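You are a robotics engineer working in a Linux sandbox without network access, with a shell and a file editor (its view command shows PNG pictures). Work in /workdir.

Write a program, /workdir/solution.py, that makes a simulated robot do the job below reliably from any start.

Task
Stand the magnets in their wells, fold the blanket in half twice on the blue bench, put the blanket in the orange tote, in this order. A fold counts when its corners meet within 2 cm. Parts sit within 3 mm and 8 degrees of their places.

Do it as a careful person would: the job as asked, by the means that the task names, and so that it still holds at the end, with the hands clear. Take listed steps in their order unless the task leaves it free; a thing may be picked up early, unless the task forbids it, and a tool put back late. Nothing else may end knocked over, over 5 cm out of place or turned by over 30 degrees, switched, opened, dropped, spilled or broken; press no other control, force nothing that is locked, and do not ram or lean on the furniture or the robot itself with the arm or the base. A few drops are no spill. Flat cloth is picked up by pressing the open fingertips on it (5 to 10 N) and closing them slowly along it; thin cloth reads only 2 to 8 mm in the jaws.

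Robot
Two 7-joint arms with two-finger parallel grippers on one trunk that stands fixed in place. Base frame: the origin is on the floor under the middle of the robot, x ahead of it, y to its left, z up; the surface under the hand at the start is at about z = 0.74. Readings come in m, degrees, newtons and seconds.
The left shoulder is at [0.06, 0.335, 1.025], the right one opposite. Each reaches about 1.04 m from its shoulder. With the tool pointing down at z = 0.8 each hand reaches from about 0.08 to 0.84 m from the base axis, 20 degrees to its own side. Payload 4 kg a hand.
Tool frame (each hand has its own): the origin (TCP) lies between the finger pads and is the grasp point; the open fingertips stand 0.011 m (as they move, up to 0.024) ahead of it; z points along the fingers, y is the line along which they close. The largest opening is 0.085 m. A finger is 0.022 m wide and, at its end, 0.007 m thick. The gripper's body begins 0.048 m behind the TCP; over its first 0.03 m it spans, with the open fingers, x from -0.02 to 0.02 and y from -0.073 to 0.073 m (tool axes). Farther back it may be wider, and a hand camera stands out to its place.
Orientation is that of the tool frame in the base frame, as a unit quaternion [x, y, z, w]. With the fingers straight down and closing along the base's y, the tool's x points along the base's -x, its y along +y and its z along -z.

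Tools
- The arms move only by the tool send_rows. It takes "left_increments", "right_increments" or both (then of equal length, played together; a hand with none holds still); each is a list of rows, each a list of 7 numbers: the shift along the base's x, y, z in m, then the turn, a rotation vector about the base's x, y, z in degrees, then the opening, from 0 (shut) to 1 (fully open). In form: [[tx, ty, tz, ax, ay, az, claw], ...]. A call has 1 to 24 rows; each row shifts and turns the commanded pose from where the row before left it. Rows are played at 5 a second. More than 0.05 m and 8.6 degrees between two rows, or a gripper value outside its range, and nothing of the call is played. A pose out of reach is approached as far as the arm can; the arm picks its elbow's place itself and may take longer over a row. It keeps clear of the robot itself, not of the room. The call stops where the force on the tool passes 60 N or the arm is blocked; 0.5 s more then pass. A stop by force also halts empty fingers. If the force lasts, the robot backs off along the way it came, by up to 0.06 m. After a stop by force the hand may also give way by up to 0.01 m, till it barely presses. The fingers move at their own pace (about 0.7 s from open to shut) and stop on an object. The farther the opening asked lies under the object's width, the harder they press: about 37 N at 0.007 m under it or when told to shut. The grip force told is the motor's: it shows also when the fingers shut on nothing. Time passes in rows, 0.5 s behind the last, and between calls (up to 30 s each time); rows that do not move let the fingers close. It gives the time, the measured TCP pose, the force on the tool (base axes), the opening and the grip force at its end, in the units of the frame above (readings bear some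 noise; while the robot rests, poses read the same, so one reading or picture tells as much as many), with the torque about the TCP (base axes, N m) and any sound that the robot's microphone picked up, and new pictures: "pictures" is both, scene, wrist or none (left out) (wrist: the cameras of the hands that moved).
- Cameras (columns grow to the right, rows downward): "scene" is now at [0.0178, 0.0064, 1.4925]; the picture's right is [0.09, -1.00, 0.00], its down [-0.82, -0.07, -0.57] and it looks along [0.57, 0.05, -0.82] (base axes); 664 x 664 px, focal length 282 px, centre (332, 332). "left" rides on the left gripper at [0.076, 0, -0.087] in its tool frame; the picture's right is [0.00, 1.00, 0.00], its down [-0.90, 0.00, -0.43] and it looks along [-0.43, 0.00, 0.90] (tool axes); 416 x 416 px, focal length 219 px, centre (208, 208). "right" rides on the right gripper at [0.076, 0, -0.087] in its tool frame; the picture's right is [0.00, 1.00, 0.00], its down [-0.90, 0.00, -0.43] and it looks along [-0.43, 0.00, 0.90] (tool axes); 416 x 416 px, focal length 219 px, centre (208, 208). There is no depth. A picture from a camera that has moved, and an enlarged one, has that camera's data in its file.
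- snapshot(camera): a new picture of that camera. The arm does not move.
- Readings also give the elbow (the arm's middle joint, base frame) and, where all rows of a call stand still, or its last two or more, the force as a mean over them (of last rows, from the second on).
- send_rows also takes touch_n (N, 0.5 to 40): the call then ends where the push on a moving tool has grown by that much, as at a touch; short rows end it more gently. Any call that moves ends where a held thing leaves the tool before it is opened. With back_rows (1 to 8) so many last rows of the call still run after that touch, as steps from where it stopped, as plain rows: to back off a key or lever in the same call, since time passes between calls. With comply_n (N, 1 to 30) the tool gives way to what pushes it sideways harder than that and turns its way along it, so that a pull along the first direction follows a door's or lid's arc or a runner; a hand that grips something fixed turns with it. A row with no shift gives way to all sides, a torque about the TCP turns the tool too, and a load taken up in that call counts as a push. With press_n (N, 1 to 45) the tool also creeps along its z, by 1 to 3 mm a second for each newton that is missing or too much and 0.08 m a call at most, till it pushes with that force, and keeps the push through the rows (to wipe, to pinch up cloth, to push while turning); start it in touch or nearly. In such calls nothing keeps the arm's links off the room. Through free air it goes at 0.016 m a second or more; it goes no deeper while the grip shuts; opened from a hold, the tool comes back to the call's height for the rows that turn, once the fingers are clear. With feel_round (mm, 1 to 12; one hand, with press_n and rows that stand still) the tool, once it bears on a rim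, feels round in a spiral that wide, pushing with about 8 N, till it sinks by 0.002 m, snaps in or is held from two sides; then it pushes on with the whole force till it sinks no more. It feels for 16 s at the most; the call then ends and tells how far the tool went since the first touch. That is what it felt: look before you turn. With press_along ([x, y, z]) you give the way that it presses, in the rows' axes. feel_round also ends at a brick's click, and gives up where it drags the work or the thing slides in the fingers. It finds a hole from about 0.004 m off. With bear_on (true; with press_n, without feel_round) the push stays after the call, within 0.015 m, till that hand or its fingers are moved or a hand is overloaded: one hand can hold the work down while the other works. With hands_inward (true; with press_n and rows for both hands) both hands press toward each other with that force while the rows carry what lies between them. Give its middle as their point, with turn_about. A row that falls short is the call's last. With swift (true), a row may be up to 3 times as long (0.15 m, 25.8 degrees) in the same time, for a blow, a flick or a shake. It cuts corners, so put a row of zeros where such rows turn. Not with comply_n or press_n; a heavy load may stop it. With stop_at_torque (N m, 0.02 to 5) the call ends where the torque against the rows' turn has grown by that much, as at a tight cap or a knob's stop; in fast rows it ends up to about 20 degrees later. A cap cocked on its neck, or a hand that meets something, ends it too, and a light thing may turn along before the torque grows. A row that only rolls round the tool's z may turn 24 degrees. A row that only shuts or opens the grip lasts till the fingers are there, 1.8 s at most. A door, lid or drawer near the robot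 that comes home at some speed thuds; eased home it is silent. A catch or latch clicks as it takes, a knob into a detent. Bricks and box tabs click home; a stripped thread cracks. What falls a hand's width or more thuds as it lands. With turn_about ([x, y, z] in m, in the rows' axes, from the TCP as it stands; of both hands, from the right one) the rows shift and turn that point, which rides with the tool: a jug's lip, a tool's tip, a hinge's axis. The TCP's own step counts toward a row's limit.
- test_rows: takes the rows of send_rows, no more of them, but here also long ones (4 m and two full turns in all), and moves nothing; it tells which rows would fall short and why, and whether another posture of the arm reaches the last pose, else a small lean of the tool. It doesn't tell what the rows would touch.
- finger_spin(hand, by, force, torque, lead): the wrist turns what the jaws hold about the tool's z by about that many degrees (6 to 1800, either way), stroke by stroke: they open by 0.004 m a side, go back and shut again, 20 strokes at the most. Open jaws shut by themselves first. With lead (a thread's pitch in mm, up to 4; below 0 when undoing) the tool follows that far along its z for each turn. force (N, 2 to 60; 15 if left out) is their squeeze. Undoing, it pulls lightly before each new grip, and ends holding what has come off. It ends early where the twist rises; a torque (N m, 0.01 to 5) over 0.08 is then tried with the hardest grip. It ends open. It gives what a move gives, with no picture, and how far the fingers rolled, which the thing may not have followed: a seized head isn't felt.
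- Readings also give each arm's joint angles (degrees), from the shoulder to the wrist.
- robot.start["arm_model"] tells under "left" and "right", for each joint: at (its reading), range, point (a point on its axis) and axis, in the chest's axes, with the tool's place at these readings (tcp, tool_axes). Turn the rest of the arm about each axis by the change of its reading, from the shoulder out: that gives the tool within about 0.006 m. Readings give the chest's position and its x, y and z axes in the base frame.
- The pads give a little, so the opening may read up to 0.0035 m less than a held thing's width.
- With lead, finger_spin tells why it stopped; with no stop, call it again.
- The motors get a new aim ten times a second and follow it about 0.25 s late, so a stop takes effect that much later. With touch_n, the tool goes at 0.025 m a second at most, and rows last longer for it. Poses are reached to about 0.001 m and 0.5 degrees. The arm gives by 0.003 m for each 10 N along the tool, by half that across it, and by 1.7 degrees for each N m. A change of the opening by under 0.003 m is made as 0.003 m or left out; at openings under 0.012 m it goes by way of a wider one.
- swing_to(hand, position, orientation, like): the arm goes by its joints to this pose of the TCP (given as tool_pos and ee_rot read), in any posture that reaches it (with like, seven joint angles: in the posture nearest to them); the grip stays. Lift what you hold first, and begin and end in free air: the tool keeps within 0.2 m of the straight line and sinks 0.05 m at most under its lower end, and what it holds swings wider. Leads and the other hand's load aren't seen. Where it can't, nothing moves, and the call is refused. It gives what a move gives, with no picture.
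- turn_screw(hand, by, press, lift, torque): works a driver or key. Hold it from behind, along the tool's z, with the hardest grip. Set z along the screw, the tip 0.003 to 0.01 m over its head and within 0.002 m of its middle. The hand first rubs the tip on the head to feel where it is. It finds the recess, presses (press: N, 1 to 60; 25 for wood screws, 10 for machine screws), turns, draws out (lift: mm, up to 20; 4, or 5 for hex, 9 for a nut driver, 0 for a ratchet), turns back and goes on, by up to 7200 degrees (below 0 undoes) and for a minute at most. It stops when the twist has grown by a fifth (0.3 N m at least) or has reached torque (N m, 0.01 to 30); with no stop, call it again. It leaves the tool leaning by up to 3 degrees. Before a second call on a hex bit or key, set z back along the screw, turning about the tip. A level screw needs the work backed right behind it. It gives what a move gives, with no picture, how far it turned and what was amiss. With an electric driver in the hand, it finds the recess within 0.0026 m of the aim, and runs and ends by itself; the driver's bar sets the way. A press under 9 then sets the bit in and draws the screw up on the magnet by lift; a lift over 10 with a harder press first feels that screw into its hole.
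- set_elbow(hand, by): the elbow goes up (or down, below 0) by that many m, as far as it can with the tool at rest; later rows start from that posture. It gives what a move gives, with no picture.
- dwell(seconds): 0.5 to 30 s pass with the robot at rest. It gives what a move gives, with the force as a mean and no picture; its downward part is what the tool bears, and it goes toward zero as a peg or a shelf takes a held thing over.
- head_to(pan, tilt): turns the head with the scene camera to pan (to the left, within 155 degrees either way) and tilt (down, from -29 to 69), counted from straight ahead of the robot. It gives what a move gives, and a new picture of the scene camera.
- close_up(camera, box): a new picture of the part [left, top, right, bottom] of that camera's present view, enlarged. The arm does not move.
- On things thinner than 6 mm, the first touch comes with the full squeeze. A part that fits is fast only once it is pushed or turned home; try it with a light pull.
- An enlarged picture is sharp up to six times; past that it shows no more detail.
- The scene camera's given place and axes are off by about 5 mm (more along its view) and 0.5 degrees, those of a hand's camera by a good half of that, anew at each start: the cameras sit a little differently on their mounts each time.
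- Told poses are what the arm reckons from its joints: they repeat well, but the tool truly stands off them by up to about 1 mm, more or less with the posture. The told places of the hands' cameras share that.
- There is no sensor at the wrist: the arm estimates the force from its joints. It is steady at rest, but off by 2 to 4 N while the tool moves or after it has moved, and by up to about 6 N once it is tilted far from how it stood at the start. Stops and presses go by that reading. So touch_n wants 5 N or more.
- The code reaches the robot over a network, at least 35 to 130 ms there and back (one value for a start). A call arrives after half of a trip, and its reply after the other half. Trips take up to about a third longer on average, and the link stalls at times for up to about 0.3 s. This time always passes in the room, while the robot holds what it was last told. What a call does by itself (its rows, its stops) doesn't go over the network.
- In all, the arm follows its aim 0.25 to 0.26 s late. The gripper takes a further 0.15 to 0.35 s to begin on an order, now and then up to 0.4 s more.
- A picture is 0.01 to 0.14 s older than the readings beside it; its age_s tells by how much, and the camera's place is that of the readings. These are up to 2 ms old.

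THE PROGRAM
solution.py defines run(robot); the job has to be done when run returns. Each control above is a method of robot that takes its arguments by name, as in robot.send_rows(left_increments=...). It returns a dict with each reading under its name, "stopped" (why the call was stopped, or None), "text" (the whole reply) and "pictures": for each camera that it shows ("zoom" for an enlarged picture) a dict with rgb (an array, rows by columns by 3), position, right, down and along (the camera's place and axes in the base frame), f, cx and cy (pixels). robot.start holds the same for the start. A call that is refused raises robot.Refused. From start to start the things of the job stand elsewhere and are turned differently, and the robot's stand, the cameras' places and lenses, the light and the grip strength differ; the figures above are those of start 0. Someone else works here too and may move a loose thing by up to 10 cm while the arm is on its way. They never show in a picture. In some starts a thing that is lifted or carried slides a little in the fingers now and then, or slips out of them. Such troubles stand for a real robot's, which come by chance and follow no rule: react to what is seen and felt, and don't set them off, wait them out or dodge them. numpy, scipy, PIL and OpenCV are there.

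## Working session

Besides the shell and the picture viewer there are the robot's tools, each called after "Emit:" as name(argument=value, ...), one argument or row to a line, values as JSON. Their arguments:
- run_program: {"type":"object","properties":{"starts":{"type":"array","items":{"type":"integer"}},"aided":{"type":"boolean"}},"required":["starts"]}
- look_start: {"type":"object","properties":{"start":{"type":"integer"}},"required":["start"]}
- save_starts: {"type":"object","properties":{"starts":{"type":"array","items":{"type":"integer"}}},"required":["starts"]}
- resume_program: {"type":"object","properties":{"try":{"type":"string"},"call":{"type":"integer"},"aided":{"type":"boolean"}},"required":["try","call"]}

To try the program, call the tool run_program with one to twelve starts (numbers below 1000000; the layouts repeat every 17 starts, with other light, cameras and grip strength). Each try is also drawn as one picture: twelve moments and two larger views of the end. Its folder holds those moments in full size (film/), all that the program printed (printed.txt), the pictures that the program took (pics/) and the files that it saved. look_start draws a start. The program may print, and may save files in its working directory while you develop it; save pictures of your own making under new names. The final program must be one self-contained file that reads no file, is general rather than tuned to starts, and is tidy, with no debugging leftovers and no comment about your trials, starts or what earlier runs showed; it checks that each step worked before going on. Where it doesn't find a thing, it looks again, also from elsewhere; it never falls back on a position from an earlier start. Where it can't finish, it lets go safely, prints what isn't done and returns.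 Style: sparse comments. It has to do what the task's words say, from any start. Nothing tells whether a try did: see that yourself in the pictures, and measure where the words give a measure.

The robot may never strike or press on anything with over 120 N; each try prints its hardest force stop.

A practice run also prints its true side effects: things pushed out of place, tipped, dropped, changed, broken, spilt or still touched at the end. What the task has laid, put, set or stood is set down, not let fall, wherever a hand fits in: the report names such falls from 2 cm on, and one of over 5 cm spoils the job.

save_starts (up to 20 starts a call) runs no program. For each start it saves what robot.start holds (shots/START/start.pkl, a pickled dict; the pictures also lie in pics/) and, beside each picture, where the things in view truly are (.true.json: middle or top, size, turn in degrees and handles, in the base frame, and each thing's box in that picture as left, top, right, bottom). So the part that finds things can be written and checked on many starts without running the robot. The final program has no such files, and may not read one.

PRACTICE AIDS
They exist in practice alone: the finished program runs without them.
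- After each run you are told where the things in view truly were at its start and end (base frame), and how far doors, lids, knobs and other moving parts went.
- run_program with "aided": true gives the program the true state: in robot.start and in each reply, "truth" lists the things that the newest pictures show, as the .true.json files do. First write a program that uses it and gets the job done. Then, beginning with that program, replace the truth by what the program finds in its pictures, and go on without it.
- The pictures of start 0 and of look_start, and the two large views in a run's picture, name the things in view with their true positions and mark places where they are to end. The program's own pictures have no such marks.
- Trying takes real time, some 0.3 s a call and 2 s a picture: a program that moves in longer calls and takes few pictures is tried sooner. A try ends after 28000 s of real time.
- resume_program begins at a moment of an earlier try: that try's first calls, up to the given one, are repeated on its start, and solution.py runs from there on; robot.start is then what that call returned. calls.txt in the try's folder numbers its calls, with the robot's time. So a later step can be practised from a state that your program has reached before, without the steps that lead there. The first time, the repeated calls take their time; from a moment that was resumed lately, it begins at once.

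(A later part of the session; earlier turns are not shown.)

Emit:
run_program(
  starts=[68,69,70,71,73,74,75,77,80,82,83,84],
  aided=true,
)

```text
start 68: the program ran to its end; ended at 802 s after 305 calls; force stops 0; side effects: spark blanket is still touched; picture: runs/082_start68/film.png
truly, at the start (base frame, m): magnet middle [0.465, -0.28, 0.757], turned -68.0 degrees; magnet middle [0.524, -0.27, 0.757], turned -90.0 degrees; magnet middle [0.585, -0.274, 0.757], turned -85.0 degrees; magnet middle [0.642, -0.288, 0.757], turned -78.0 degrees; magnet middle [0.853, -0.201, 0.757], turned 141.0 degrees; blanket middle [0.613, 0.373, 0.76], its own corners [[0.459, 0.328, 0.741], [0.579, 0.301, 0.741], [0.656, 0.431, 0.741], [0.667, 0.32, 0.741]], 25% lying open; orange tote top [0.648, -0.115, 0.744], turned -90.0 degrees; tote middle [0.62, -0.115, 0.756], turned -90.0 degrees; small wire spool middle [0.55, -0.478, 0.769], turned -90.0 degrees; spool washer middle [0.66, -0.435, 0.745], turned -90.0 degrees; brake disc middle [0.66, -0.51, 0.745], turned -90.0 degrees
truly, at the end (base frame, m): magnet middle [0.473, -0.115, 0.761], turned -67.0 degrees; magnet middle [0.473, -0.027, 0.761], turned -105.0 degrees; magnet middle [0.473, -0.07, 0.761], turned -85.0 degrees; magnet middle [0.473, -0.203, 0.761], turned -77.0 degrees; magnet middle [0.473, -0.159, 0.761], turned -144.0 degrees; blanket middle [0.673, 0.305, 0.756], its own corners [[0.737, 0.023, 0.753], [0.511, 0.211, 0.741], [0.653, 0.53, 0.84], [0.518, 0.373, 0.747]], 45% lying open; blue bench top [0.725, 0.384, 0.74], turned 90.0 degrees; orange tote top [0.647, -0.115, 0.744], turned -90.0 degrees; firebrick liner middle [0.74, 0.624, 0.803], turned -90.0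 degrees; firebrick liner middle [0.74, 0.676, 0.803], turned -90.0 degrees; liner comb middle [0.74, 0.65, 0.752], turned -90.0 degrees; flue top middle [0.6, 0.647, 0.75], turned -90.0 degrees; fire grate middle [0.48, 0.65, 0.752], turned 0.0 degrees; burner foot plate middle [0.625, 0.825, 0.746], turned -90.0 degrees; tote middle [0.619, -0.115, 0.756], turned -90.0 degrees; leaflet middle [0.923, 0.825, 0.873], turned -90.0 degrees

start 69: the program ran to its end; ended at 420 s after 177 calls; force stops 0; side effects: none; picture: runs/082_start69/film.png
truly, at the start (base frame, m): magnet middle [0.575, -0.422, 0.757], turned 58.0 degrees; magnet middle [0.352, -0.42, 0.757], turned 84.0 degrees; magnet middle [0.464, -0.437, 0.757], turned -59.0 degrees; magnet middle [0.646, -0.451, 0.757], turned -143.0 degrees; magnet middle [0.78, -0.303, 0.757], turned -150.0 degrees; blanket middle [0.621, 0.149, 0.76], its own corners [[0.463, 0.176, 0.741], [0.582, 0.106, 0.741], [0.682, 0.225, 0.746], [0.626, 0.102, 0.741]], 23% lying open; blue bench top [0.625, 0.234, 0.74], turned 90.0 degrees; orange tote top [0.548, -0.265, 0.744], turned -90.0 degrees; tote middle [0.52, -0.265, 0.756], turned -90.0 degrees; spool washer middle [0.56, -0.585, 0.745], turned -90.0 degrees; small wire spool middle [0.45, -0.628, 0.769], turned -90.0 degrees; brake disc middle [0.56, -0.66, 0.745], turned -90.0 degrees; brake spring middle [0.61, -0.725, 0.75], turned -90.0 degrees
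truly, at the end (base frame, m): magnet middle [0.374, -0.217, 0.761], turned 73.0 degrees; magnet middle [0.376, -0.173, 0.761], turned 99.0 degrees; magnet middle [0.375, -0.261, 0.761], turned -44.0 degrees; magnet middle [0.375, -0.305, 0.761], turned 158.0 degrees; magnet middle [0.374, -0.349, 0.761], turned 120.0 degrees; blanket middle [0.544, -0.265, 0.75], its own corners [[0.424, -0.197, 0.754], [0.423, -0.194, 0.748], [0.424, -0.186, 0.746], [0.44, -0.229, 0.75]], 25% lying open; blue bench top [0.625, 0.234, 0.74], turned 90.0 degrees; orange tote top [0.547, -0.263, 0.744], turned -90.0 degrees; firebrick liner middle [0.64, 0.526, 0.803], turned -90.0 degrees; firebrick liner middle [0.64, 0.474, 0.803], turned -90.0 degrees; flue top middle [0.5, 0.497, 0.75], turned -90.0 degrees; tote middle [0.52, -0.263, 0.756], turned -90.0 degrees; fire grate middle [0.38, 0.5, 0.752], turned 0.0 degrees; liner comb middle [0.64, 0.5, 0.752], turned -90.0 degrees; burner foot plate middle [0.525, 0.675, 0.746], turned -90.0 degrees; leaflet middle [0.823, 0.675, 0.873], turned -90.0 degrees

start 70: the program ran to its end; ended at 604 s after 236 calls; force stops 0; side effects: none; picture: runs/082_start70/film.png
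truly, at the start (base frame, m): magnet middle [0.494, -0.231, 0.757], turned -92.0 degrees; magnet middle [0.55, -0.253, 0.757], turned 2.0 degrees; magnet middle [0.622, -0.237, 0.757], turned -80.0 degrees; magnet middle [0.886, -0.148, 0.757], turned -121.0 degrees; magnet middle [0.778, -0.253, 0.757], turned -119.0 degrees; blanket middle [0.64, 0.321, 0.765], its own corners [[0.501, 0.353, 0.741], [0.606, 0.287, 0.741], [0.72, 0.382, 0.741], [0.679, 0.269, 0.756]], 19% lying open; blue bench top [0.725, 0.434, 0.74], turned 90.0 degrees; orange tote top [0.647, -0.065, 0.744], turned -90.0 degrees; tote middle [0.62, -0.065, 0.756], turned -90.0 degrees; small wire spool middle [0.55, -0.428, 0.769], turned -90.0 degrees; spool washer middle [0.66, -0.385, 0.745], turned -90.0 degrees; brake disc middle [0.66, -0.46, 0.745], turned -90.0 degrees
truly, at the end (base frame, m): magnet middle [0.474, 0.023, 0.761], turned -108.0 degrees; magnet middle [0.473, -0.109, 0.761], turned -10.0 degrees; magnet middle [0.473, -0.021, 0.761], turned -95.0 degrees; magnet middle [0.473, -0.154, 0.761], turned -46.0 degrees; magnet middle [0.473, -0.065, 0.761], turned -119.0 degrees; blanket middle [0.644, -0.074, 0.75], its own corners [[0.523, -0.001, 0.75], [0.525, -0.014, 0.747], [0.524, 0.004, 0.747], [0.521, -0.025, 0.749]], 25% lying open; blue bench top [0.725, 0.434, 0.74], turned 90.0 degrees; orange tote top [0.647, -0.065, 0.744], turned -90.0 degrees; fire grate middle [0.48, 0.7, 0.752], turned 0.0 degrees; small wire spool middle [0.55, -0.428, 0.769], turned -90.0 degrees; spool washer middle [0.66, -0.385, 0.745], turned -90.0 degrees; flue top middle [0.6, 0.697, 0.75], turned -90.0 degrees; tote middle [0.619, -0.065, 0.756], turned -90.0 degrees; brake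 disc middle [0.66, -0.46, 0.745], turned -90.0 degrees; firebrick liner middle [0.74, 0.674, 0.803], turned -90.0 degrees; firebrick liner middle [0.74, 0.726, 0.803], turned -90.0 degrees

start 71: the program ran to its end; ended at 532 s after 240 calls; force stops 0; side effects: none; picture: runs/082_start71/film.png
truly, at the start (base frame, m): magnet middle [0.471, -0.334, 0.757], turned -115.0 degrees; magnet middle [0.526, -0.323, 0.757], turned -81.0 degrees; magnet middle [0.625, -0.342, 0.757], turned -108.0 degrees; magnet middle [0.689, -0.344, 0.757], turned -30.0 degrees; magnet middle [0.783, -0.338, 0.757], turned -167.0 degrees; blanket middle [0.68, 0.36, 0.762], its own corners [[0.526, 0.327, 0.741], [0.646, 0.288, 0.741], [0.743, 0.435, 0.741], [0.685, 0.331, 0.774]], 24% lying open; blue bench top [0.725, 0.334, 0.74], turned 90.0 degrees; orange tote top [0.648, -0.165, 0.744], turned -90.0 degrees; tote middle [0.62, -0.165, 0.756], turned -90.0 degrees; small wire spool middle [0.55, -0.528, 0.769], turned -90.0 degrees; spool washer middle [0.66, -0.485, 0.745], turned -90.0 degrees; brake disc middle [0.66, -0.56, 0.745], turned -90.0 degrees
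truly, at the end (base frame, m): magnet middle [0.474, -0.251, 0.761], turned -118.0 degrees; magnet middle [0.475, -0.075, 0.761], turned -81.0 degrees; magnet middle [0.474, -0.163, 0.761], turned -108.0 degrees; magnet middle [0.474, -0.206, 0.761], turned -30.0 degrees; magnet middle [0.474, -0.118, 0.761], turned -167.0 degrees; blanket middle [0.644, -0.151, 0.749], its own corners [[0.519, -0.083, 0.749], [0.532, -0.068, 0.745], [0.532, -0.066, 0.75], [0.544, -0.055, 0.749]], 26% lying open; blue bench top [0.725, 0.334, 0.74], turned 90.0 degrees; orange tote top [0.647, -0.164, 0.744], turned -90.0 degrees; fire grate middle [0.48, 0.6, 0.752], turned 0.0 degrees; flue top middle [0.6, 0.597, 0.75], turned -90.0 degrees; tote middle [0.62, -0.164, 0.756], turned -90.0 degrees; firebrick liner middle [0.74, 0.574, 0.803], turned -90.0 degrees; small wire spool middle [0.55, -0.528, 0.769], turned -90.0 degrees; firebrick liner middle [0.74, 0.626, 0.803], turned -90.0 degrees; spool washer middle [0.66, -0.485, 0.745], turned -90.0 degrees; burner foot plate middle [0.625, 0.775, 0.746], turned -90.0 degrees

start 73: the program ran to its end; ended at 495 s after 212 calls; force stops 0; side effects: none; picture: runs/082_start73/film.png
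truly, at the start (base frame, m): magnet middle [0.425, -0.43, 0.757], turned -90.0 degrees; magnet middle [0.477, -0.434, 0.757], turned -71.0 degrees; magnet middle [0.639, -0.44, 0.757], turned 102.0 degrees; magnet middle [0.377, -0.431, 0.757], turned 89.0 degrees; magnet middle [0.888, -0.39, 0.757], turned -118.0 degrees; blanket middle [0.578, 0.116, 0.764], its own corners [[0.439, 0.112, 0.741], [0.537, 0.081, 0.741], [0.62, 0.202, 0.741], [0.702, 0.179, 0.768]], 20% lying open; blue bench top [0.675, 0.234, 0.74], turned 90.0 degrees; orange tote top [0.597, -0.265, 0.744], turned -90.0 degrees; small wire spool middle [0.5, -0.628, 0.769], turned -90.0 degrees; spool washer middle [0.61, -0.585, 0.745], turned -90.0 degrees; tote middle [0.57, -0.265, 0.756], turned -90.0 degrees; brake disc middle [0.61, -0.66, 0.745], turned -90.0 degrees
truly, at the end (base frame, m): magnet middle [0.424, -0.174, 0.761], turned -106.0 degrees; magnet middle [0.424, -0.263, 0.761], turned -50.0 degrees; magnet middle [0.424, -0.306, 0.761], turned 147.0 degrees; magnet middle [0.424, -0.219, 0.761], turned 103.0 degrees; magnet middle [0.424, -0.351, 0.761], turned 152.0 degrees; blanket middle [0.586, -0.268, 0.75], its own corners [[0.463, -0.186, 0.746], [0.471, -0.215, 0.749], [0.477, -0.191, 0.752], [0.461, -0.198, 0.746]], 26% lying open; blue bench top [0.675, 0.234, 0.74], turned 90.0 degrees; orange tote top [0.597, -0.264, 0.744], turned -90.0 degrees; firebrick liner middle [0.69, 0.526, 0.803], turned -90.0 degrees; firebrick liner middle [0.69, 0.474, 0.803], turned -90.0 degrees; fire grate middle [0.43, 0.5, 0.752], turned 0.0 degrees; flue top middle [0.55, 0.497, 0.75], turned -90.0 degrees; tote middle [0.57, -0.263, 0.756], turned -90.0 degrees; burner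 foot plate middle [0.575, 0.675, 0.746], turned -90.0 degrees; liner comb middle [0.69, 0.5, 0.752], turned -90.0 degrees; window plate middle [0.65, 0.806, 0.801], turned 0.0 degrees

start 74: the program ran to its end; ended at 802 s after 287 calls; force stops 0; side effects: spark blanket is still touched; picture: runs/082_start74/film.png
truly, at the start (base frame, m): magnet middle [0.456, -0.239, 0.757], turned -86.0 degrees; magnet middle [0.549, -0.24, 0.757], turned -95.0 degrees; magnet middle [0.609, -0.226, 0.757], turned -97.0 degrees; magnet middle [0.67, -0.221, 0.757], turned 63.0 degrees; magnet middle [0.821, -0.234, 0.757], turned -64.0 degrees; blanket middle [0.614, 0.404, 0.763], its own corners [[0.464, 0.393, 0.741], [0.587, 0.348, 0.741], [0.677, 0.475, 0.741], [0.613, 0.394, 0.769]], 24% lying open; orange tote top [0.647, -0.065, 0.744], turned -90.0 degrees; tote middle [0.62, -0.065, 0.756], turned -90.0 degrees; small wire spool middle [0.55, -0.428, 0.769], turned -90.0 degrees; spool washer middle [0.66, -0.385, 0.745], turned -90.0 degrees; brake disc middle [0.66, -0.46, 0.745], turned -90.0 degrees
truly, at the end (base frame, m): magnet middle [0.474, -0.063, 0.761], turned -86.0 degrees; magnet middle [0.474, -0.107, 0.761], turned -110.0 degrees; magnet middle [0.473, -0.152, 0.761], turned -105.0 degrees; magnet middle [0.474, 0.025, 0.761], turned 48.0 degrees; magnet middle [0.474, -0.02, 0.761], turned -79.0 degrees; blanket middle [0.55, 0.545, 0.805], its own corners [[0.658, 0.324, 0.741], [0.587, 0.426, 0.759], [0.512, 0.647, 1.014], [0.519, 0.514, 0.76]], 25% lying open; blue bench top [0.725, 0.434, 0.74], turned 90.0 degrees; orange tote top [0.647, -0.064, 0.744], turned -90.0 degrees; fire grate middle [0.48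, 0.7, 0.752], turned 0.0 degrees; flue top middle [0.6, 0.697, 0.75], turned -90.0 degrees; firebrick liner middle [0.74, 0.674, 0.803], turned -90.0 degrees; firebrick liner middle [0.74, 0.726, 0.803], turned -90.0 degrees; liner comb middle [0.74, 0.7, 0.752], turned -90.0 degrees; burner foot plate middle [0.625, 0.875, 0.746], turned -90.0 degrees; tote middle [0.62, -0.064, 0.756], turned -90.0 degrees

start 75: the program ran to its end; ended at 604 s after 246 calls; force stops 0; side effects: none; picture: runs/082_start75/film.png
truly, at the start (base frame, m): magnet middle [0.383, -0.619, 0.757], turned -81.0 degrees; magnet middle [0.45, -0.63, 0.757], turned -93.0 degrees; magnet middle [0.521, -0.64, 0.757], turned -110.0 degrees; magnet middle [0.626, -0.65, 0.757], turned 128.0 degrees; magnet middle [0.79, -0.636, 0.757], turned 82.0 degrees; blanket middle [0.647, -0.033, 0.764], its own corners [[0.502, -0.005, 0.741], [0.597, -0.084, 0.741], [0.716, 0.001, 0.743], [0.658, -0.047, 0.776]], 22% lying open; blue bench top [0.625, 0.034, 0.74], turned 90.0 degrees; orange tote top [0.547, -0.465, 0.744], turned -90.0 degrees; tote middle [0.52, -0.465, 0.756], turned -90.0 degrees; spool washer middle [0.56, -0.785, 0.745], turned -90.0 degrees; small wire spool middle [0.45, -0.828, 0.769], turned -90.0 degrees
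truly, at the end (base frame, m): magnet middle [0.374, -0.374, 0.761], turned -37.0 degrees; magnet middle [0.374, -0.417, 0.761], turned -63.0 degrees; magnet middle [0.374, -0.462, 0.761], turned -95.0 degrees; magnet middle [0.372, -0.506, 0.761], turned 68.0 degrees; magnet middle [0.372, -0.549, 0.761], turned 6.0 degrees; blanket middle [0.531, -0.46, 0.749], its own corners [[0.412, -0.406, 0.761], [0.41, -0.385, 0.745], [0.408, -0.383, 0.748], [0.411, -0.399, 0.754]], 26% lying open; blue bench top [0.625, 0.034, 0.74], turned 90.0 degrees; orange tote top [0.546, -0.463, 0.744], turned -91.0 degrees; firebrick liner middle [0.64, 0.326, 0.803], turned -90.0 degrees; firebrick liner middle [0.64, 0.274, 0.803], turned -90.0 degrees; tote middle [0.519, -0.463, 0.756], turned -91.0 degrees; burner foot plate middle [0.525, 0.475, 0.746], turned -90.0 degrees; flue top middle [0.5, 0.297, 0.75], turned -90.0 degrees; liner comb middle [0.64, 0.3, 0.752], turned -90.0 degrees; window plate middle [0.6, 0.606, 0.801], turned 0.0 degrees; fire grate middle [0.38, 0.3, 0.752], turned 0.0 degrees

start 77: the program ran to its end; ended at 462 s after 198 calls; force stops 0; side effects: none; picture: runs/082_start77/film.png
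truly, at the start (base frame, m): magnet middle [0.514, -0.682, 0.757], turned -70.0 degrees; magnet middle [0.336, -0.682, 0.757], turned 54.0 degrees; magnet middle [0.782, -0.639, 0.757], turned -75.0 degrees; magnet middle [0.451, -0.679, 0.757], turned 142.0 degrees; magnet middle [0.697, -0.604, 0.757], turned -121.0 degrees; blanket middle [0.542, -0.132, 0.761], its own corners [[0.39, -0.113, 0.741], [0.503, -0.157, 0.741], [0.607, -0.084, 0.741], [0.527, -0.178, 0.744]], 23% lying open; blue bench top [0.575, -0.016, 0.74], turned 90.0 degrees; orange tote top [0.497, -0.515, 0.744], turned -90.0 degrees; tote middle [0.47, -0.515, 0.756], turned -90.0 degrees; fire grate middle [0.33, 0.25, 0.752], turned 0.0 degrees; flue top middle [0.45, 0.247, 0.75], turned -90.0 degrees; firebrick liner middle [0.59, 0.224, 0.803], turned -90.0 degrees; firebrick liner middle [0.59, 0.276, 0.803], turned -90.0 degrees; liner comb middle [0.59, 0.25, 0.752], turned -90.0 degrees
truly, at the end (base frame, m): magnet middle [0.324, -0.557, 0.761], turned -3.0 degrees; magnet middle [0.325, -0.513, 0.761], turned 99.0 degrees; magnet middle [0.323, -0.601, 0.761], turned -43.0 degrees; magnet middle [0.325, -0.424, 0.761], turned -158.0 degrees; magnet middle [0.325, -0.468, 0.761], turned 149.0 degrees; blanket middle [0.498, -0.519, 0.751], its own corners [[0.379, -0.449, 0.754], [0.385, -0.43, 0.745], [0.382, -0.434, 0.747], [0.399, -0.441, 0.753]], 25% lying open; blue bench top [0.575, -0.016, 0.74], turned 90.0 degrees; orange tote top [0.497, -0.513, 0.744], turned -90.0 degrees; firebrick liner middle [0.59, 0.276, 0.803], turned -90.0 degrees; firebrick liner middle [0.59, 0.224, 0.803], turned -90.0 degrees; liner comb middle [0.59, 0.25, 0.752], turned -90.0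 degrees; tote middle [0.47, -0.513, 0.756], turned -90.0 degrees; leaflet middle [0.774, 0.425, 0.873], turned -90.0 degrees; burner foot plate middle [0.475, 0.425, 0.746], turned -90.0 degrees; flue top middle [0.45, 0.247, 0.75], turned -90.0 degrees; window plate middle [0.55, 0.556, 0.801], turned 0.0 degrees

start 80: the program ran to its end; ended at 513 s after 209 calls; force stops 0; side effects: none; picture: runs/082_start80/film.png
truly, at the start (base frame, m): magnet middle [0.352, -0.437, 0.757], turned 57.0 degrees; magnet middle [0.507, -0.418, 0.757], turned -74.0 degrees; magnet middle [0.617, -0.434, 0.757], turned 1.0 degrees; magnet middle [0.558, -0.445, 0.757], turned -91.0 degrees; magnet middle [0.72, -0.419, 0.757], turned 174.0 degrees; blanket middle [0.614, 0.115, 0.763], its own corners [[0.463, 0.073, 0.741], [0.595, 0.068, 0.741], [0.648, 0.197, 0.744], [0.634, 0.077, 0.761]], 21% lying open; blue bench top [0.625, 0.234, 0.74], turned 90.0 degrees; orange tote top [0.548, -0.265, 0.744], turned -90.0 degrees; small wire spool middle [0.45, -0.628, 0.769], turned -90.0 degrees; spool washer middle [0.56, -0.585, 0.745], turned -90.0 degrees; tote middle [0.52, -0.265, 0.756], turned -90.0 degrees; brake disc middle [0.56, -0.66, 0.745], turned -90.0 degrees
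truly, at the end (base frame, m): magnet middle [0.374, -0.308, 0.761], turned 72.0 degrees; magnet middle [0.373, -0.175, 0.761], turned -75.0 degrees; magnet middle [0.374, -0.263, 0.761], turned -28.0 degrees; magnet middle [0.374, -0.352, 0.761], turned -76.0 degrees; magnet middle [0.373, -0.218, 0.761], turned -96.0 degrees; blanket middle [0.545, -0.262, 0.75], its own corners [[0.427, -0.173, 0.751], [0.427, -0.186, 0.748], [0.428, -0.187, 0.746], [0.447, -0.189, 0.751]], 26% lying open; blue bench top [0.625, 0.234, 0.74], turned 90.0 degrees; orange tote top [0.546, -0.264, 0.744], turned -90.0 degrees; firebrick liner middle [0.64, 0.526, 0.803], turned -90.0 degrees; firebrick liner middle [0.64, 0.474, 0.803], turned -90.0 degrees; flue top middle [0.5, 0.497, 0.75], turned -90.0 degrees; tote middle [0.519, -0.264, 0.756], turned -90.0 degrees; liner comb middle [0.64, 0.5, 0.752], turned -90.0 degrees; fire grate middle [0.38, 0.5, 0.752], turned 0.0 degrees; burner foot plate middle [0.525, 0.675, 0.746], turned -90.0 degrees; spool washer middle [0.56, -0.585, 0.745], turned -90.0 degrees

start 82: the program ran to its end; ended at 444 s after 189 calls; force stops 0; side effects: none; picture: runs/082_start82/film.png
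truly, at the start (base frame, m): magnet middle [0.446, -0.398, 0.757], turned -44.0 degrees; magnet middle [0.526, -0.384, 0.757], turned -37.0 degrees; magnet middle [0.61, -0.38, 0.757], turned -103.0 degrees; magnet middle [0.666, -0.382, 0.757], turned -92.0 degrees; magnet middle [0.776, -0.392, 0.757], turned -81.0 degrees; blanket middle [0.66, 0.293, 0.762], its own corners [[0.518, 0.248, 0.741], [0.635, 0.244, 0.741], [0.69, 0.373, 0.743], [0.679, 0.256, 0.757]], 22% lying open; orange tote top [0.648, -0.215, 0.744], turned -90.0 degrees; tote middle [0.62, -0.215, 0.756], turned -90.0 degrees; small wire spool middle [0.55, -0.578, 0.769], turned -90.0 degrees; spool washer middle [0.66, -0.535, 0.745], turned -90.0 degrees
truly, at the end (base frame, m): magnet middle [0.474, -0.257, 0.761], turned -28.0 degrees; magnet middle [0.474, -0.169, 0.761], turned -42.0 degrees; magnet middle [0.474, -0.302, 0.761], turned -113.0 degrees; magnet middle [0.474, -0.125, 0.761], turned -92.0 degrees; magnet middle [0.474, -0.214, 0.761], turned -82.0 degrees; blanket middle [0.646, -0.211, 0.75], its own corners [[0.542, -0.104, 0.745], [0.542, -0.148, 0.75], [0.549, -0.112, 0.751], [0.536, -0.124, 0.746]], 26% lying open; blue bench top [0.725, 0.284, 0.74], turned 90.0 degrees; orange tote top [0.647, -0.214, 0.744], turned -90.0 degrees; fire grate middle [0.48, 0.55, 0.752], turned 0.0 degrees; flue top middle [0.6, 0.547, 0.75], turned -90.0 degrees; tote middle [0.62, -0.214, 0.756], turned -90.0 degrees; firebrick liner middle [0.74, 0.576, 0.803], turned -90.0 degrees; firebrick liner middle [0.74, 0.524, 0.803], turned -90.0 degrees; small wire spool middle [0.55, -0.578, 0.769], turned -90.0 degrees; burner foot plate middle [0.625, 0.725, 0.746], turned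 -90.0 degrees; spool washer middle [0.66, -0.535, 0.745], turned -90.0 degrees

start 83: the program ran to its end; ended at 801 s after 304 calls; force stops 0; side effects: none; picture: runs/082_start83/film.png
truly, at the start (base frame, m): magnet middle [0.505, -0.431, 0.757], turned -141.0 degrees; magnet middle [0.909, -0.352, 0.757], turned -84.0 degrees; magnet middle [0.585, -0.427, 0.757], turned -69.0 degrees; magnet middle [0.679, -0.433, 0.757], turned -93.0 degrees; magnet middle [0.749, -0.461, 0.757], turned -172.0 degrees; blanket middle [0.624, 0.162, 0.761], its own corners [[0.487, 0.107, 0.741], [0.625, 0.114, 0.741], [0.644, 0.267, 0.752], [0.639, 0.113, 0.741]], 22% lying open; blue bench top [0.725, 0.234, 0.74], turned 90.0 degrees; orange tote top [0.648, -0.265, 0.744], turned -90.0 degrees; tote middle [0.62, -0.265, 0.756], turned -90.0 degrees; small wire spool middle [0.55, -0.628, 0.769], turned -90.0 degrees; spool washer middle [0.66, -0.585, 0.745], turned -90.0 degrees
truly, at the end (base frame, m): magnet middle [0.474, -0.218, 0.761], turned -126.0 degrees; magnet middle [0.474, -0.35, 0.761], turned -174.0 degrees; magnet middle [0.474, -0.174, 0.761], turned -55.0 degrees; magnet middle [0.474, -0.261, 0.761], turned -78.0 degrees; magnet middle [0.474, -0.306, 0.761], turned -157.0 degrees; blanket middle [0.581, 0.173, 0.746], its own corners [[0.461, 0.239, 0.756], [0.469, 0.241, 0.741], [0.463, 0.246, 0.741], [0.462, 0.239, 0.743]], 26% lying open; blue bench top [0.725, 0.234, 0.74], turned 90.0 degrees; orange tote top [0.647, -0.263, 0.744], turned -90.0 degrees; fire grate middle [0.48, 0.5, 0.752], turned 0.0 degrees; flue top middle [0.6, 0.497, 0.75], turned -90.0 degrees; firebrick liner middle [0.74,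 0.526, 0.803], turned -90.0 degrees; tote middle [0.62, -0.263, 0.756], turned -90.0 degrees; firebrick liner middle [0.74, 0.474, 0.803], turned -90.0 degrees; burner foot plate middle [0.625, 0.675, 0.746], turned -90.0 degrees; liner comb middle [0.74, 0.5, 0.752], turned -90.0 degrees; upper pot bar middle [0.53, 0.825, 0.762], turned 0.0 degrees

start 84: the program ran to its end; ended at 570 s after 269 calls; force stops 0; side effects: none; picture: runs/082_start84/film.png
truly, at the start (base frame, m): magnet middle [0.413, -0.438, 0.757], turned 119.0 degrees; magnet middle [0.351, -0.422, 0.757], turned 11.0 degrees; magnet middle [0.474, -0.419, 0.757], turned -83.0 degrees; magnet middle [0.609, -0.43, 0.757], turned 2.0 degrees; magnet middle [0.792, -0.368, 0.757], turned -143.0 degrees; blanket middle [0.621, 0.12, 0.76], its own corners [[0.466, 0.145, 0.741], [0.594, 0.082, 0.741], [0.685, 0.194, 0.741], [0.687, 0.049, 0.741]], 21% lying open; blue bench top [0.625, 0.234, 0.74], turned 90.0 degrees; orange tote top [0.548, -0.265, 0.744], turned -90.0 degrees; spool washer middle [0.56, -0.585, 0.745], turned -90.0 degrees; small wire spool middle [0.45, -0.628, 0.769], turned -90.0 degrees; brake disc middle [0.56, -0.66, 0.745], turned -90.0 degrees; tote middle [0.52, -0.265, 0.756], turned -90.0 degrees; brake spring middle [0.61, -0.725, 0.75], turned -90.0 degrees; wing nut middle [0.61, -0.795, 0.75], turned -90.0 degrees; feeder base middle [0.47, -0.86, 0.82], turned -90.0 degrees
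truly, at the end (base frame, m): magnet middle [0.413, -0.438, 0.757], turned 119.0 degrees; magnet middle [0.375, -0.218, 0.761], turned 26.0 degrees; magnet middle [0.375, -0.174, 0.761], turned -69.0 degrees; magnet middle [0.515, -0.171, 0.758], turned -142.0 degrees; magnet middle [0.792, -0.368, 0.757], turned -143.0 degrees; blanket middle [0.621, 0.12, 0.76], its own corners [[0.466, 0.145, 0.741], [0.594, 0.082, 0.741], [0.685, 0.194, 0.741], [0.687, 0.049, 0.741]], 21% lying open; blue bench top [0.625, 0.234, 0.74], turned 90.0 degrees; orange tote top [0.547, -0.263, 0.744], turned -90.0 degrees; small wire spool middle [0.45, -0.628, 0.769], turned -90.0 degrees; spool washer middle [0.56, -0.585, 0.745], turned -90.0 degrees; firebrick liner middle [0.64, 0.474, 0.803], turned -90.0 degrees; brake disc middle [0.56, -0.66, 0.745], turned -90.0 degrees; firebrick liner middle [0.64, 0.526, 0.803], turned -90.0 degrees; brake spring middle [0.61, -0.725, 0.75], turned -90.0 degrees; flue top middle [0.5, 0.497, 0.75], turned -90.0 degrees; liner comb middle [0.64, 0.5, 0.752], turned -90.0 degrees
```

```bash
cd /workdir; for s in 68 69 70 71 73 74 75 77 80 82 83 84; do echo "== $s"; grep -E '^## (STAGE|SETBACK|setback|Not done|upright)' runs/082_start$s/log.txt | cut -c4-90 | sed 's/STAGE //; s/\.[0-9]*$//' | tr '\n' ';'; echo; done
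```

```text
== 68
magnets 145;rough 291;rough 387;spread 423;SETBACK a hand did not get to its place 445;SETBACK the blanket is not in view 492;SETBACK the blanket is not in view 510;rough 686;SETBACK the arms would meet 690;SETBACK the arms would meet 694;SETBACK the blanket slipped out 749;
== 69
magnets 154;rough 251;spread 286;flat 290;half 318;quarter 369;done 415;
== 70
magnets 159;SETBACK could not pick up the blanket 177;rough 278;spread 323;spread 360;spread 393;spread 429;spread 464;flat 468;half 503;quarter 564;done 598;
== 71
setback a hand did not get to its place;upright 0.4720621324255144 [ 0.4713 -0.3447  0.751 ] [ 0.011  -0.9999  0.    ] [  0;magnets 214;rough 311;spread 347;spread 384;flat 388;half 416;SETBACK could not roll up the crease 430;quarter 490;done 528;
== 73
setback missed the magnet;magnets 171;rough 266;spread 302;spread 348;flat 353;half 383;SETBACK could not roll up the crease 398;quarter 458;done 490;
== 74
magnets 147;rough 251;rough 345;spread 382;SETBACK the blanket slipped out 409;rough 576;SETBACK could not pinch the trailing end 666;SETBACK could not pinch the trailing end 744;
== 75
magnets 149;rough 254;spread 287;rough 384;spread 427;spread 468;flat 474;half 505;quarter 556;done 599;
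== 77
setback a hand did not get to its place;setback a hand did not get to its place;magnets 193;rough 296;spread 328;flat 333;half 370;quarter 423;done 457;
== 80
magnets 149;rough 246;spread 279;spread 317;spread 372;flat 376;half 413;quarter 464;done 508;
== 82
setback the magnet slipped out;magnets 165;rough 263;spread 306;flat 311;half 344;quarter 393;done 439;
== 83
magnets 154;rough 260;rough 359;spread 404;spread 442;spread 485;SETBACK a hand did not get to its place 525;rough 677;flat 681;half 712;quarter 777;
== 84
setback missed the magnet;setback a hand did not get to its place;upright 0.21719226746364473 [ 0.5101 -0.2767  0.755 ] [0.4872 0.8733 0.    ] [ 0.512  -;setback the magnet slipped out;upright 0.31670903641015663 [ 0.5114 -0.1646  0.755 ] [-0.4363  0.8998  0.    ] [  0;setback something is in the way of the fingers;upright 0.31819730654625333 [ 0.5114 -0.1645  0.755 ] [-0.4423  0.8968 -0.    ] [  0;setback something is in the way of the fingers;upright 0.31492899544568864 [ 0.5112 -0.1645  0.755 ] [-0.431   0.9023 -0.    ] [  0;setback something is in the way of the fingers;upright 0.31717934075757936 [ 0.5112 -0.1646  0.755 ] [-0.4376  0.8992  0.    ] [  0;setback something is in the way of the fingers;upright 0.31742423188954005 [ 0.5115 -0.1647  0.755 ] [-0.4397  0.8981 -0.    ] [  0;setback something is in the way of the fingers;upright 0.3189967107843555 [ 0.5115 -0.1645  0.755 ] [-0.4463  0.8949  0.    ] [  0;setback something is in the way of the fingers;upright 0.3188535381134285 [ 0.511  -0.1646  0.755 ] [-0.4462  0.895   0.    ] [  0;setback something is in the way of the fingers;upright 0.3187334390494801 [ 0.5114 -0.1645  0.755 ] [-0.4464  0.8948  0.    ] [  0;setback something is in the way of the fingers;upright 0.3199645316243548 [ 0.5116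 -0.1637  0.755 ] [-0.4551  0.8904 -0.    ] [  0;setback something is in the way of the fingers;upright 0.31928603935623723 [ 0.5113 -0.1645  0.755 ] [-0.4475  0.8943 -0.    ] [  0;setback something is in the way of the fingers;upright 0.31637975705895394 [ 0.5114 -0.1645  0.755 ] [-0.4309  0.9024  0.    ] [  0;setback something is in the way of the fingers;upright 0.31860736106629856 [ 0.5112 -0.1645  0.755 ] [-0.4448  0.8956 -0.    ] [  0;setback something is in the way of the fingers;upright 0.31520263639743706 [ 0.5111 -0.1646  0.755 ] [-0.4269  0.9043 -0.    ] [  0;setback something is in the way of the fingers;upright 0.3200060778481959 [ 0.5113 -0.1644  0.755 ] [-0.4481  0.894  -0.    ] [  0;setback something is in the way of the fingers;upright 0.3167646604481244 [ 0.5113 -0.1647  0.755 ] [-0.4402  0.8979  0.    ] [  0;setback something is in the way of the fingers;Not done: the magnets, the folds and the blanket in the tote; not every well has its ma;
```

```bash
cd /workdir && for s in 69 70 71 73 75 77 80 82 83; do echo "== $s"; awk '/STAGE flat/{n=NR} {l[NR]=$0} END{for(i=n;i<=NR;i++) print l[i]}' runs/082_start$s/log.txt | grep -E '^## +(size|TRUE|found|STAGE|follow|SETBACK)' | awk '/size|found|follow/{t=$0; next} /TRUE/{print substr(t,4,70), "|", $0; next} {print}' | sed 's/## *//g; s/  */ /g' | tail -9 | cut -c1-220; done
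```

```text
== 69
follow [0.0039, 0.0029] | TRUE [168, 6, 167, 25, 174, 161] [[363, 122, 89], [383, 268, 7], [383, 274, 5], [385, 122, 76]] top 0.893
found [0.6132 0.2944 0.74 ] [0.3841 0.2787 0.74 ] -0.005173110653706 | TRUE [168, 6, 167, 25, 174, 161] [[363, 122, 89], [383, 268, 7], [383, 274, 5], [385, 122, 76]] top 0.893
follow [0.0039, 0.0029] | TRUE [40, 5, 36, 24, 45, 32] [[-5, -15, 20], [-4, 13, -9], [-3, 18, -11], [11, -14, 1]] top 0.787
STAGE quarter 369.6
size [0.5691 2.3001] [3.5368 5.2862] [0. 1.5869 1.342 0.6462] [0. | TRUE [10, 6, 35, 36, 8, 30] [[-2, 11, 4], [-5, 3, -2], [-3, 9, -4], [9, -24, 2]] top 0.763
size [0.5691 2.3001] [3.5368 5.2862] [0. 1.5869 1.342 0.6462] [0. | TRUE [10, 6, 34, 37, 6, 30] [[-4, 11, 3], [-5, 2, -2], [-4, 8, -3], [13, -22, 3]] top 0.772
follow [0.0853, 0.0044] | TRUE [6, 8, 45, 35, 13, 39] [[-5, 4, 4], [-6, 7, -2], [-4, 15, -4], [14, -27, 1]] top 0.787
size [ 2.7794 -6.1083] [6.9359 6.0373] [1.173 2.1462 1.7086 5.8643] [ | TRUE [6, 8, 46, 36, 13, 38] [[-4, 4, 4], [-5, 7, -2], [-4, 15, -4], [12, -28, 0]] top 0.779
STAGE done 415.4
== 70
follow [0.0064, 0.0024] | TRUE [163, 2, 163, 5, 165, 161] [[421, 149, 98], [438, 282, 5], [438, 283, 3], [419, 148, 93]] top 0.896
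found [0.6621 0.3258 0.74 ] [0.4372 0.2809 0.74 ] -0.003693101233482 | TRUE [163, 2, 163, 5, 165, 161] [[421, 149, 98], [438, 282, 5], [438, 283, 3], [419, 148, 93]] top 0.896
follow [0.0064, 0.0024] | TRUE [53, 2, 55, 4, 56, 52] [[1, -20, 19], [1, 20, -17], [1, 22, -19], [-2, -22, 15]] top 0.781
STAGE quarter 564.5
size [-3.6704 2.3154] [0.7477 7.6516] [1.3091 4.1704 1.5706 0.9578] [ | TRUE [7, 2, 22, 23, 6, 20] [[1, 8, -2], [2, 1, -4], [2, 3, -6], [-4, -11, 11]] top 0.764
size [-3.6704 2.3154] [0.7477 7.6516] [1.3091 4.1704 1.5706 0.9578] [ | TRUE [13, 2, 16, 22, 11, 14] [[0, 11, -1], [2, -2, -3], [2, 0, -5], [-4, -9, 8]] top 0.776
follow [0.0851, 0.0033] | TRUE [14, 18, 29, 25, 5, 11] [[-1, 9, 2], [1, -5, -2], [0, 13, -1], [-2, -16, 1]] top 0.798
size [ 3.574 -11.5465] [ 1.7951 13.2601] [0.9423 2.5132 1.4233 3.363 | TRUE [13, 18, 29, 24, 5, 11] [[0, 8, 2], [2, -5, -1], [1, 13, -1], [-2, -16, 1]] top 0.777
STAGE done 598.7
== 71
follow [0.0027, 0.0027] | TRUE [171, 13, 155, 28, 162, 165] [[457, 69, 72], [452, 225, 1], [452, 221, 14], [473, 86, 89]] top 0.905
found [0.6848 0.2799 0.74 ] [0.4496 0.2258 0.74 ] 0.0082419094317255 | TRUE [171, 13, 155, 28, 162, 165] [[457, 69, 72], [452, 225, 1], [452, 221, 14], [473, 86, 89]] top 0.905
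follow [0.0032, 0.0027] | TRUE [43, 10, 33, 27, 36, 41] [[-8, -22, 5], [-1, 16, -15], [-3, 12, -6], [11, -7, 18]] top 0.78
STAGE quarter 490.5
size [4.1237 4.3681] [4.7872 4.9155] [2.2606 5.4228 2.8885 0.8987] [0. | TRUE [22, 7, 20, 34, 15, 17] [[-11, -10, 10], [1, 0, -7], [-1, -3, 0], [11, 14, -4]] top 0.768
size [4.1237 4.3681] [4.7872 4.9155] [2.2606 5.4228 2.8885 0.8987] [0. | TRUE [15, 4, 20, 31, 12, 17] [[-11, -9, 4], [1, -2, -3], [0, -4, 1], [9, 14, -2]] top 0.771
follow [0.0853, 0.0115] | TRUE [20, 5, 16, 36, 20, 17] [[-12, -15, 1], [0, 1, -3], [0, 2, 2], [12, 13, 1]] top 0.78
size [13.191 -2.5257] [ 2.6572 19.7503] [2.0551 1.3204 0.8841 1.2728] | TRUE [20, 5, 16, 37, 21, 18] [[-13, -15, 1], [0, 0, -3], [0, 2, 2], [12, 13, 1]] top 0.773
STAGE done 528.2
== 73
follow [0.0037, 0.0027] | TRUE [169, 14, 170, 5, 174, 165] [[428, 240, 2], [418, 95, 89], [423, 97, 102], [427, 235, 2]] top 0.898
found [0.6628 0.2909 0.74 ] [0.4264 0.2383 0.74 ] 0.0028502387525241 | TRUE [169, 14, 170, 5, 174, 165] [[428, 240, 2], [418, 95, 89], [423, 97, 102], [427, 235, 2]] top 0.898
follow [0.0037, 0.0027] | TRUE [60, 13, 59, 5, 63, 56] [[4, 27, -17], [-8, -25, 12], [0, -22, 23], [3, 22, -17]] top 0.783
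STAGE quarter 458.6
size [3.1817 9.6677] [ 4.9797 12.8176] [0.9755 1.3651 0.7811 0.7167] [ | TRUE [10, 21, 20, 5, 16, 6] [[-3, 2, -3], [-2, -8, 0], [9, 10, 4], [-5, -3, -2]] top 0.763
size [3.1817 9.6677] [ 4.9797 12.8176] [0.9755 1.3651 0.7811 0.7167] [ | TRUE [10, 20, 19, 5, 14, 6] [[-3, 2, -2], [-2, -8, 1], [9, 10, 4], [-5, -3, -1]] top 0.787
follow [0.0853, 0.0041] | TRUE [31, 25, 18, 12, 15, 21] [[-5, 12, -2], [4, -18, 1], [9, 7, 3], [-7, 0, -2]] top 0.789
size [ 7.7708 -8.8969] [ 5.628 18.5391] [3.0234 0.7683 1.1804 6.4574] | TRUE [30, 24, 18, 12, 16, 19] [[-5, 12, -2], [3, -17, 1], [9, 7, 4], [-7, -1, -2]] top 0.78
STAGE done 490.2
== 75
follow [0.0049, 0.0029] | TRUE [148, 4, 148, 2, 150, 146] [[389, 63, 95], [409, 176, 1], [408, 180, 3], [391, 64, 94]] top 0.896
found [0.639 0.2056 0.74 ] [0.4083 0.18 0.74 ] 0.0002835814515852 | TRUE [148, 4, 148, 2, 150, 146] [[389, 63, 95], [409, 176, 1], [408, 180, 3], [391, 64, 94]] top 0.896
follow [0.0049, 0.0029] | TRUE [52, 4, 52, 3, 54, 50] [[-2, -20, 19], [1, 17, -18], [0, 21, -17], [0, -19, 17]] top 0.779
STAGE quarter 556.5
size [2.2212 2.5579] [3.941 5.2792] [1.2073 1.2458 0.8506 0.9849] [0. | TRUE [16, 5, 6, 14, 17, 4] [[2, -4, 11], [0, -1, -5], [0, 5, -4], [-3, -1, -2]] top 0.762
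size [2.2212 2.5579] [3.941 5.2792] [1.2073 1.2458 0.8506 0.9849] [0. | TRUE [14, 5, 7, 12, 15, 5] [[2, -3, 9], [1, 0, -5], [0, 5, -4], [-3, -1, -2]] top 0.771
follow [0.0853, 0.0087] | TRUE [26, 3, 17, 9, 26, 16] [[1, -13, 8], [1, 9, -6], [-2, 11, -4], [1, -6, 1]] top 0.785
size [7.6975 0.8221] [-4.2544 13.8359] [1.1061 2.0343 1.4347 4.8773] [ | TRUE [26, 4, 17, 9, 26, 16] [[2, -13, 9], [0, 8, -7], [-2, 10, -4], [1, -6, 2]] top 0.775
STAGE done 599.7
== 77
follow [0.0032, 0.0024] | TRUE [162, 5, 158, 20, 167, 154] [[340, -42, 77], [372, 99, 2], [371, 104, 2], [359, -34, 80]] top 0.899
found [0.6065 0.0904 0.74 ] [0.3721 0.1016 0.74 ] -0.002134641708026 | TRUE [162, 5, 158, 20, 167, 154] [[340, -42, 77], [372, 99, 2], [371, 104, 2], [359, -34, 80]] top 0.899
follow [0.0032, 0.0024] | TRUE [37, 6, 33, 21, 41, 29] [[-12, -18, 9], [2, 11, -10], [1, 17, -8], [8, -10, 10]] top 0.776
STAGE quarter 423.9
size [ 5.8645 -0.7192] [-4.7836 5.494 ] [1.9271 0.9865 1.3136 0.9551] | TRUE [20, 6, 17, 21, 23, 14] [[-10, -7, 9], [1, 2, -6], [0, 8, -6], [10, -2, 4]] top 0.772
size [ 5.8645 -0.7192] [-4.7836 5.494 ] [1.9271 0.9865 1.3136 0.9551] | TRUE [20, 6, 18, 22, 23, 15] [[-10, -7, 9], [0, 2, -6], [-1, 8, -6], [11, -2, 4]] top 0.773
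follow [0.0853, 0.0035] | TRUE [21, 5, 19, 21, 17, 19] [[-7, -11, 4], [-1, 9, -5], [-4, 5, -4], [13, -3, 3]] top 0.788
size [ 3.2592 -7.6914] [ 5.1843 -1.5944] [1.5772 0.9524 3. 5.651 ] | TRUE [21, 5, 19, 21, 16, 19] [[-7, -11, 4], [-1, 9, -5], [-4, 5, -3], [13, -3, 3]] top 0.78
STAGE done 457.1
== 80
follow [0.0064, 0.0024] | TRUE [157, 2, 154, 17, 157, 154] [[386, 130, 96], [392, 259, 6], [391, 258, 4], [402, 129, 89]] top 0.892
found [0.6187 0.2995 0.74 ] [0.3916 0.2614 0.74 ] -0.004508100069518 | TRUE [157, 2, 154, 17, 157, 154] [[386, 130, 96], [392, 259, 6], [391, 258, 4], [402, 129, 89]] top 0.892
follow [0.0064, 0.0024] | TRUE [35, 7, 34, 16, 40, 29] [[-2, -11, 18], [-4, 10, -10], [-4, 10, -17], [10, -10, 7]] top 0.779
STAGE quarter 464.7
size [1.5876 1.7041] [3.986 4.3003] [1.0028 2.4817 2.357 0.9772] [0. | TRUE [14, 2, 13, 19, 16, 12] [[-4, 11, 4], [-2, -3, -1], [-2, -4, -3], [10, -3, 2]] top 0.762
size [1.5876 1.7041] [3.986 4.3003] [1.0028 2.4817 2.357 0.9772] [0. | TRUE [14, 2, 13, 20, 16, 12] [[-6, 11, 2], [-2, -4, -1], [-2, -5, -3], [10, -3, 2]] top 0.769
follow [0.0847, 0.0035] | TRUE [13, 2, 19, 25, 13, 20] [[-5, 10, 2], [-5, -3, -1], [-4, -3, -3], [15, -5, 2]] top 0.785
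size [-1.856 -5.742] [9.1471 8.6191] [1.7723 1.1036 0.8824 2.8459] [ 0 | TRUE [13, 2, 19, 25, 14, 20] [[-5, 11, 2], [-5, -2, -1], [-4, -3, -3], [15, -5, 2]] top 0.777
STAGE done 508.1
== 82
follow [0.0036, 0.0023] | TRUE [150, 28, 164, 7, 170, 143] [[458, 229, 1], [450, 93, 65], [449, 85, 92], [455, 222, 2]] top 0.899
found [0.687 0.2713 0.74 ] [0.4532 0.2297 0.74 ] 0.0003710507468150 | TRUE [150, 28, 164, 7, 170, 143] [[458, 229, 1], [450, 93, 65], [449, 85, 92], [455, 222, 2]] top 0.899
follow [0.0036, 0.0023] | TRUE [32, 26, 48, 7, 52, 26] [[-3, 17, -15], [-2, -11, 2], [10, -15, 25], [-6, 10, -13]] top 0.782
STAGE quarter 393.6
size [0.0254 0.7327] [ 2.1103 10.4086] [1.0954 1.4169 1.5978 0.6666] [ | TRUE [21, 30, 24, 7, 19, 15] [[-2, 4, -6], [-3, -15, 4], [10, 13, 6], [-5, -3, -5]] top 0.771
size [0.0254 0.7327] [ 2.1103 10.4086] [1.0954 1.4169 1.5978 0.6666] [ | TRUE [21, 30, 23, 7, 17, 14] [[-2, 4, -5], [-2, -15, 4], [8, 14, 6], [-4, -3, -4]] top 0.771
follow [0.0853, 0.0036] | TRUE [43, 35, 17, 20, 11, 24] [[0, 18, -3], [0, -25, 2], [6, 10, 3], [-6, -2, -2]] top 0.785
size [ 4.3111 -14.6234] [ 4.6081 15.3207] [1.1292 1.506 1.7822 4.397 | TRUE [44, 36, 18, 20, 12, 25] [[0, 18, -3], [0, -26, 2], [7, 10, 3], [-6, -2, -2]] top 0.78
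STAGE done 439.5
== 83
STAGE half 712.5
size [-2.4056 -1.7255] [-3.4988 0.8895] [3.9487 1.3984 0.9171 0.9619] | TRUE [354, 10, 349, 18, 360, 343] [[439, 27, 1], [451, 381, 1], [446, 387, 8], [442, 38, 15]] top 0.755
size [-2.4056 -1.7255] [-3.4988 0.8895] [3.9487 1.3984 0.9171 0.9619] | TRUE [354, 10, 348, 17, 359, 343] [[441, 26, 1], [452, 380, 1], [446, 385, 8], [443, 37, 15]] top 0.765
size [-2.4056 -1.7255] [-3.4988 0.8895] [3.9487 1.3984 0.9171 0.9619] | TRUE [349, 10, 334, 26, 354, 329] [[423, 33, 17], [460, 380, 1], [455, 386, 8], [433, 53, 32]] top 0.856
follow [0.0032, 0.0024] | TRUE [168, 10, 145, 23, 169, 145] [[440, 83, 75], [467, 232, 1], [461, 237, 8], [444, 106, 70]] top 0.896
found [0.6956 0.264 0.74 ] [0.4601 0.2439 0.74 ] 0.0006509920758953 | TRUE [168, 10, 145, 23, 169, 145] [[440, 83, 75], [467, 232, 1], [461, 237, 8], [444, 106, 70]] top 0.896
follow [0.0028, 0.0024] | TRUE [48, 11, 16, 32, 49, 18] [[11, -26, 15], [-2, 11, -13], [-8, 15, -4], [-1, 2, 3]] top 0.785
STAGE quarter 777.0
size [-1.5763 6.0509] [6.573 4.6049] [1.3564 1.5722 1.4098 0.9199] [ | TRUE [17, 7, 7, 13, 16, 7] [[-3, -2, 11], [5, 0, -4], [-1, 5, -4], [-2, -2, -2]] top 0.764
```

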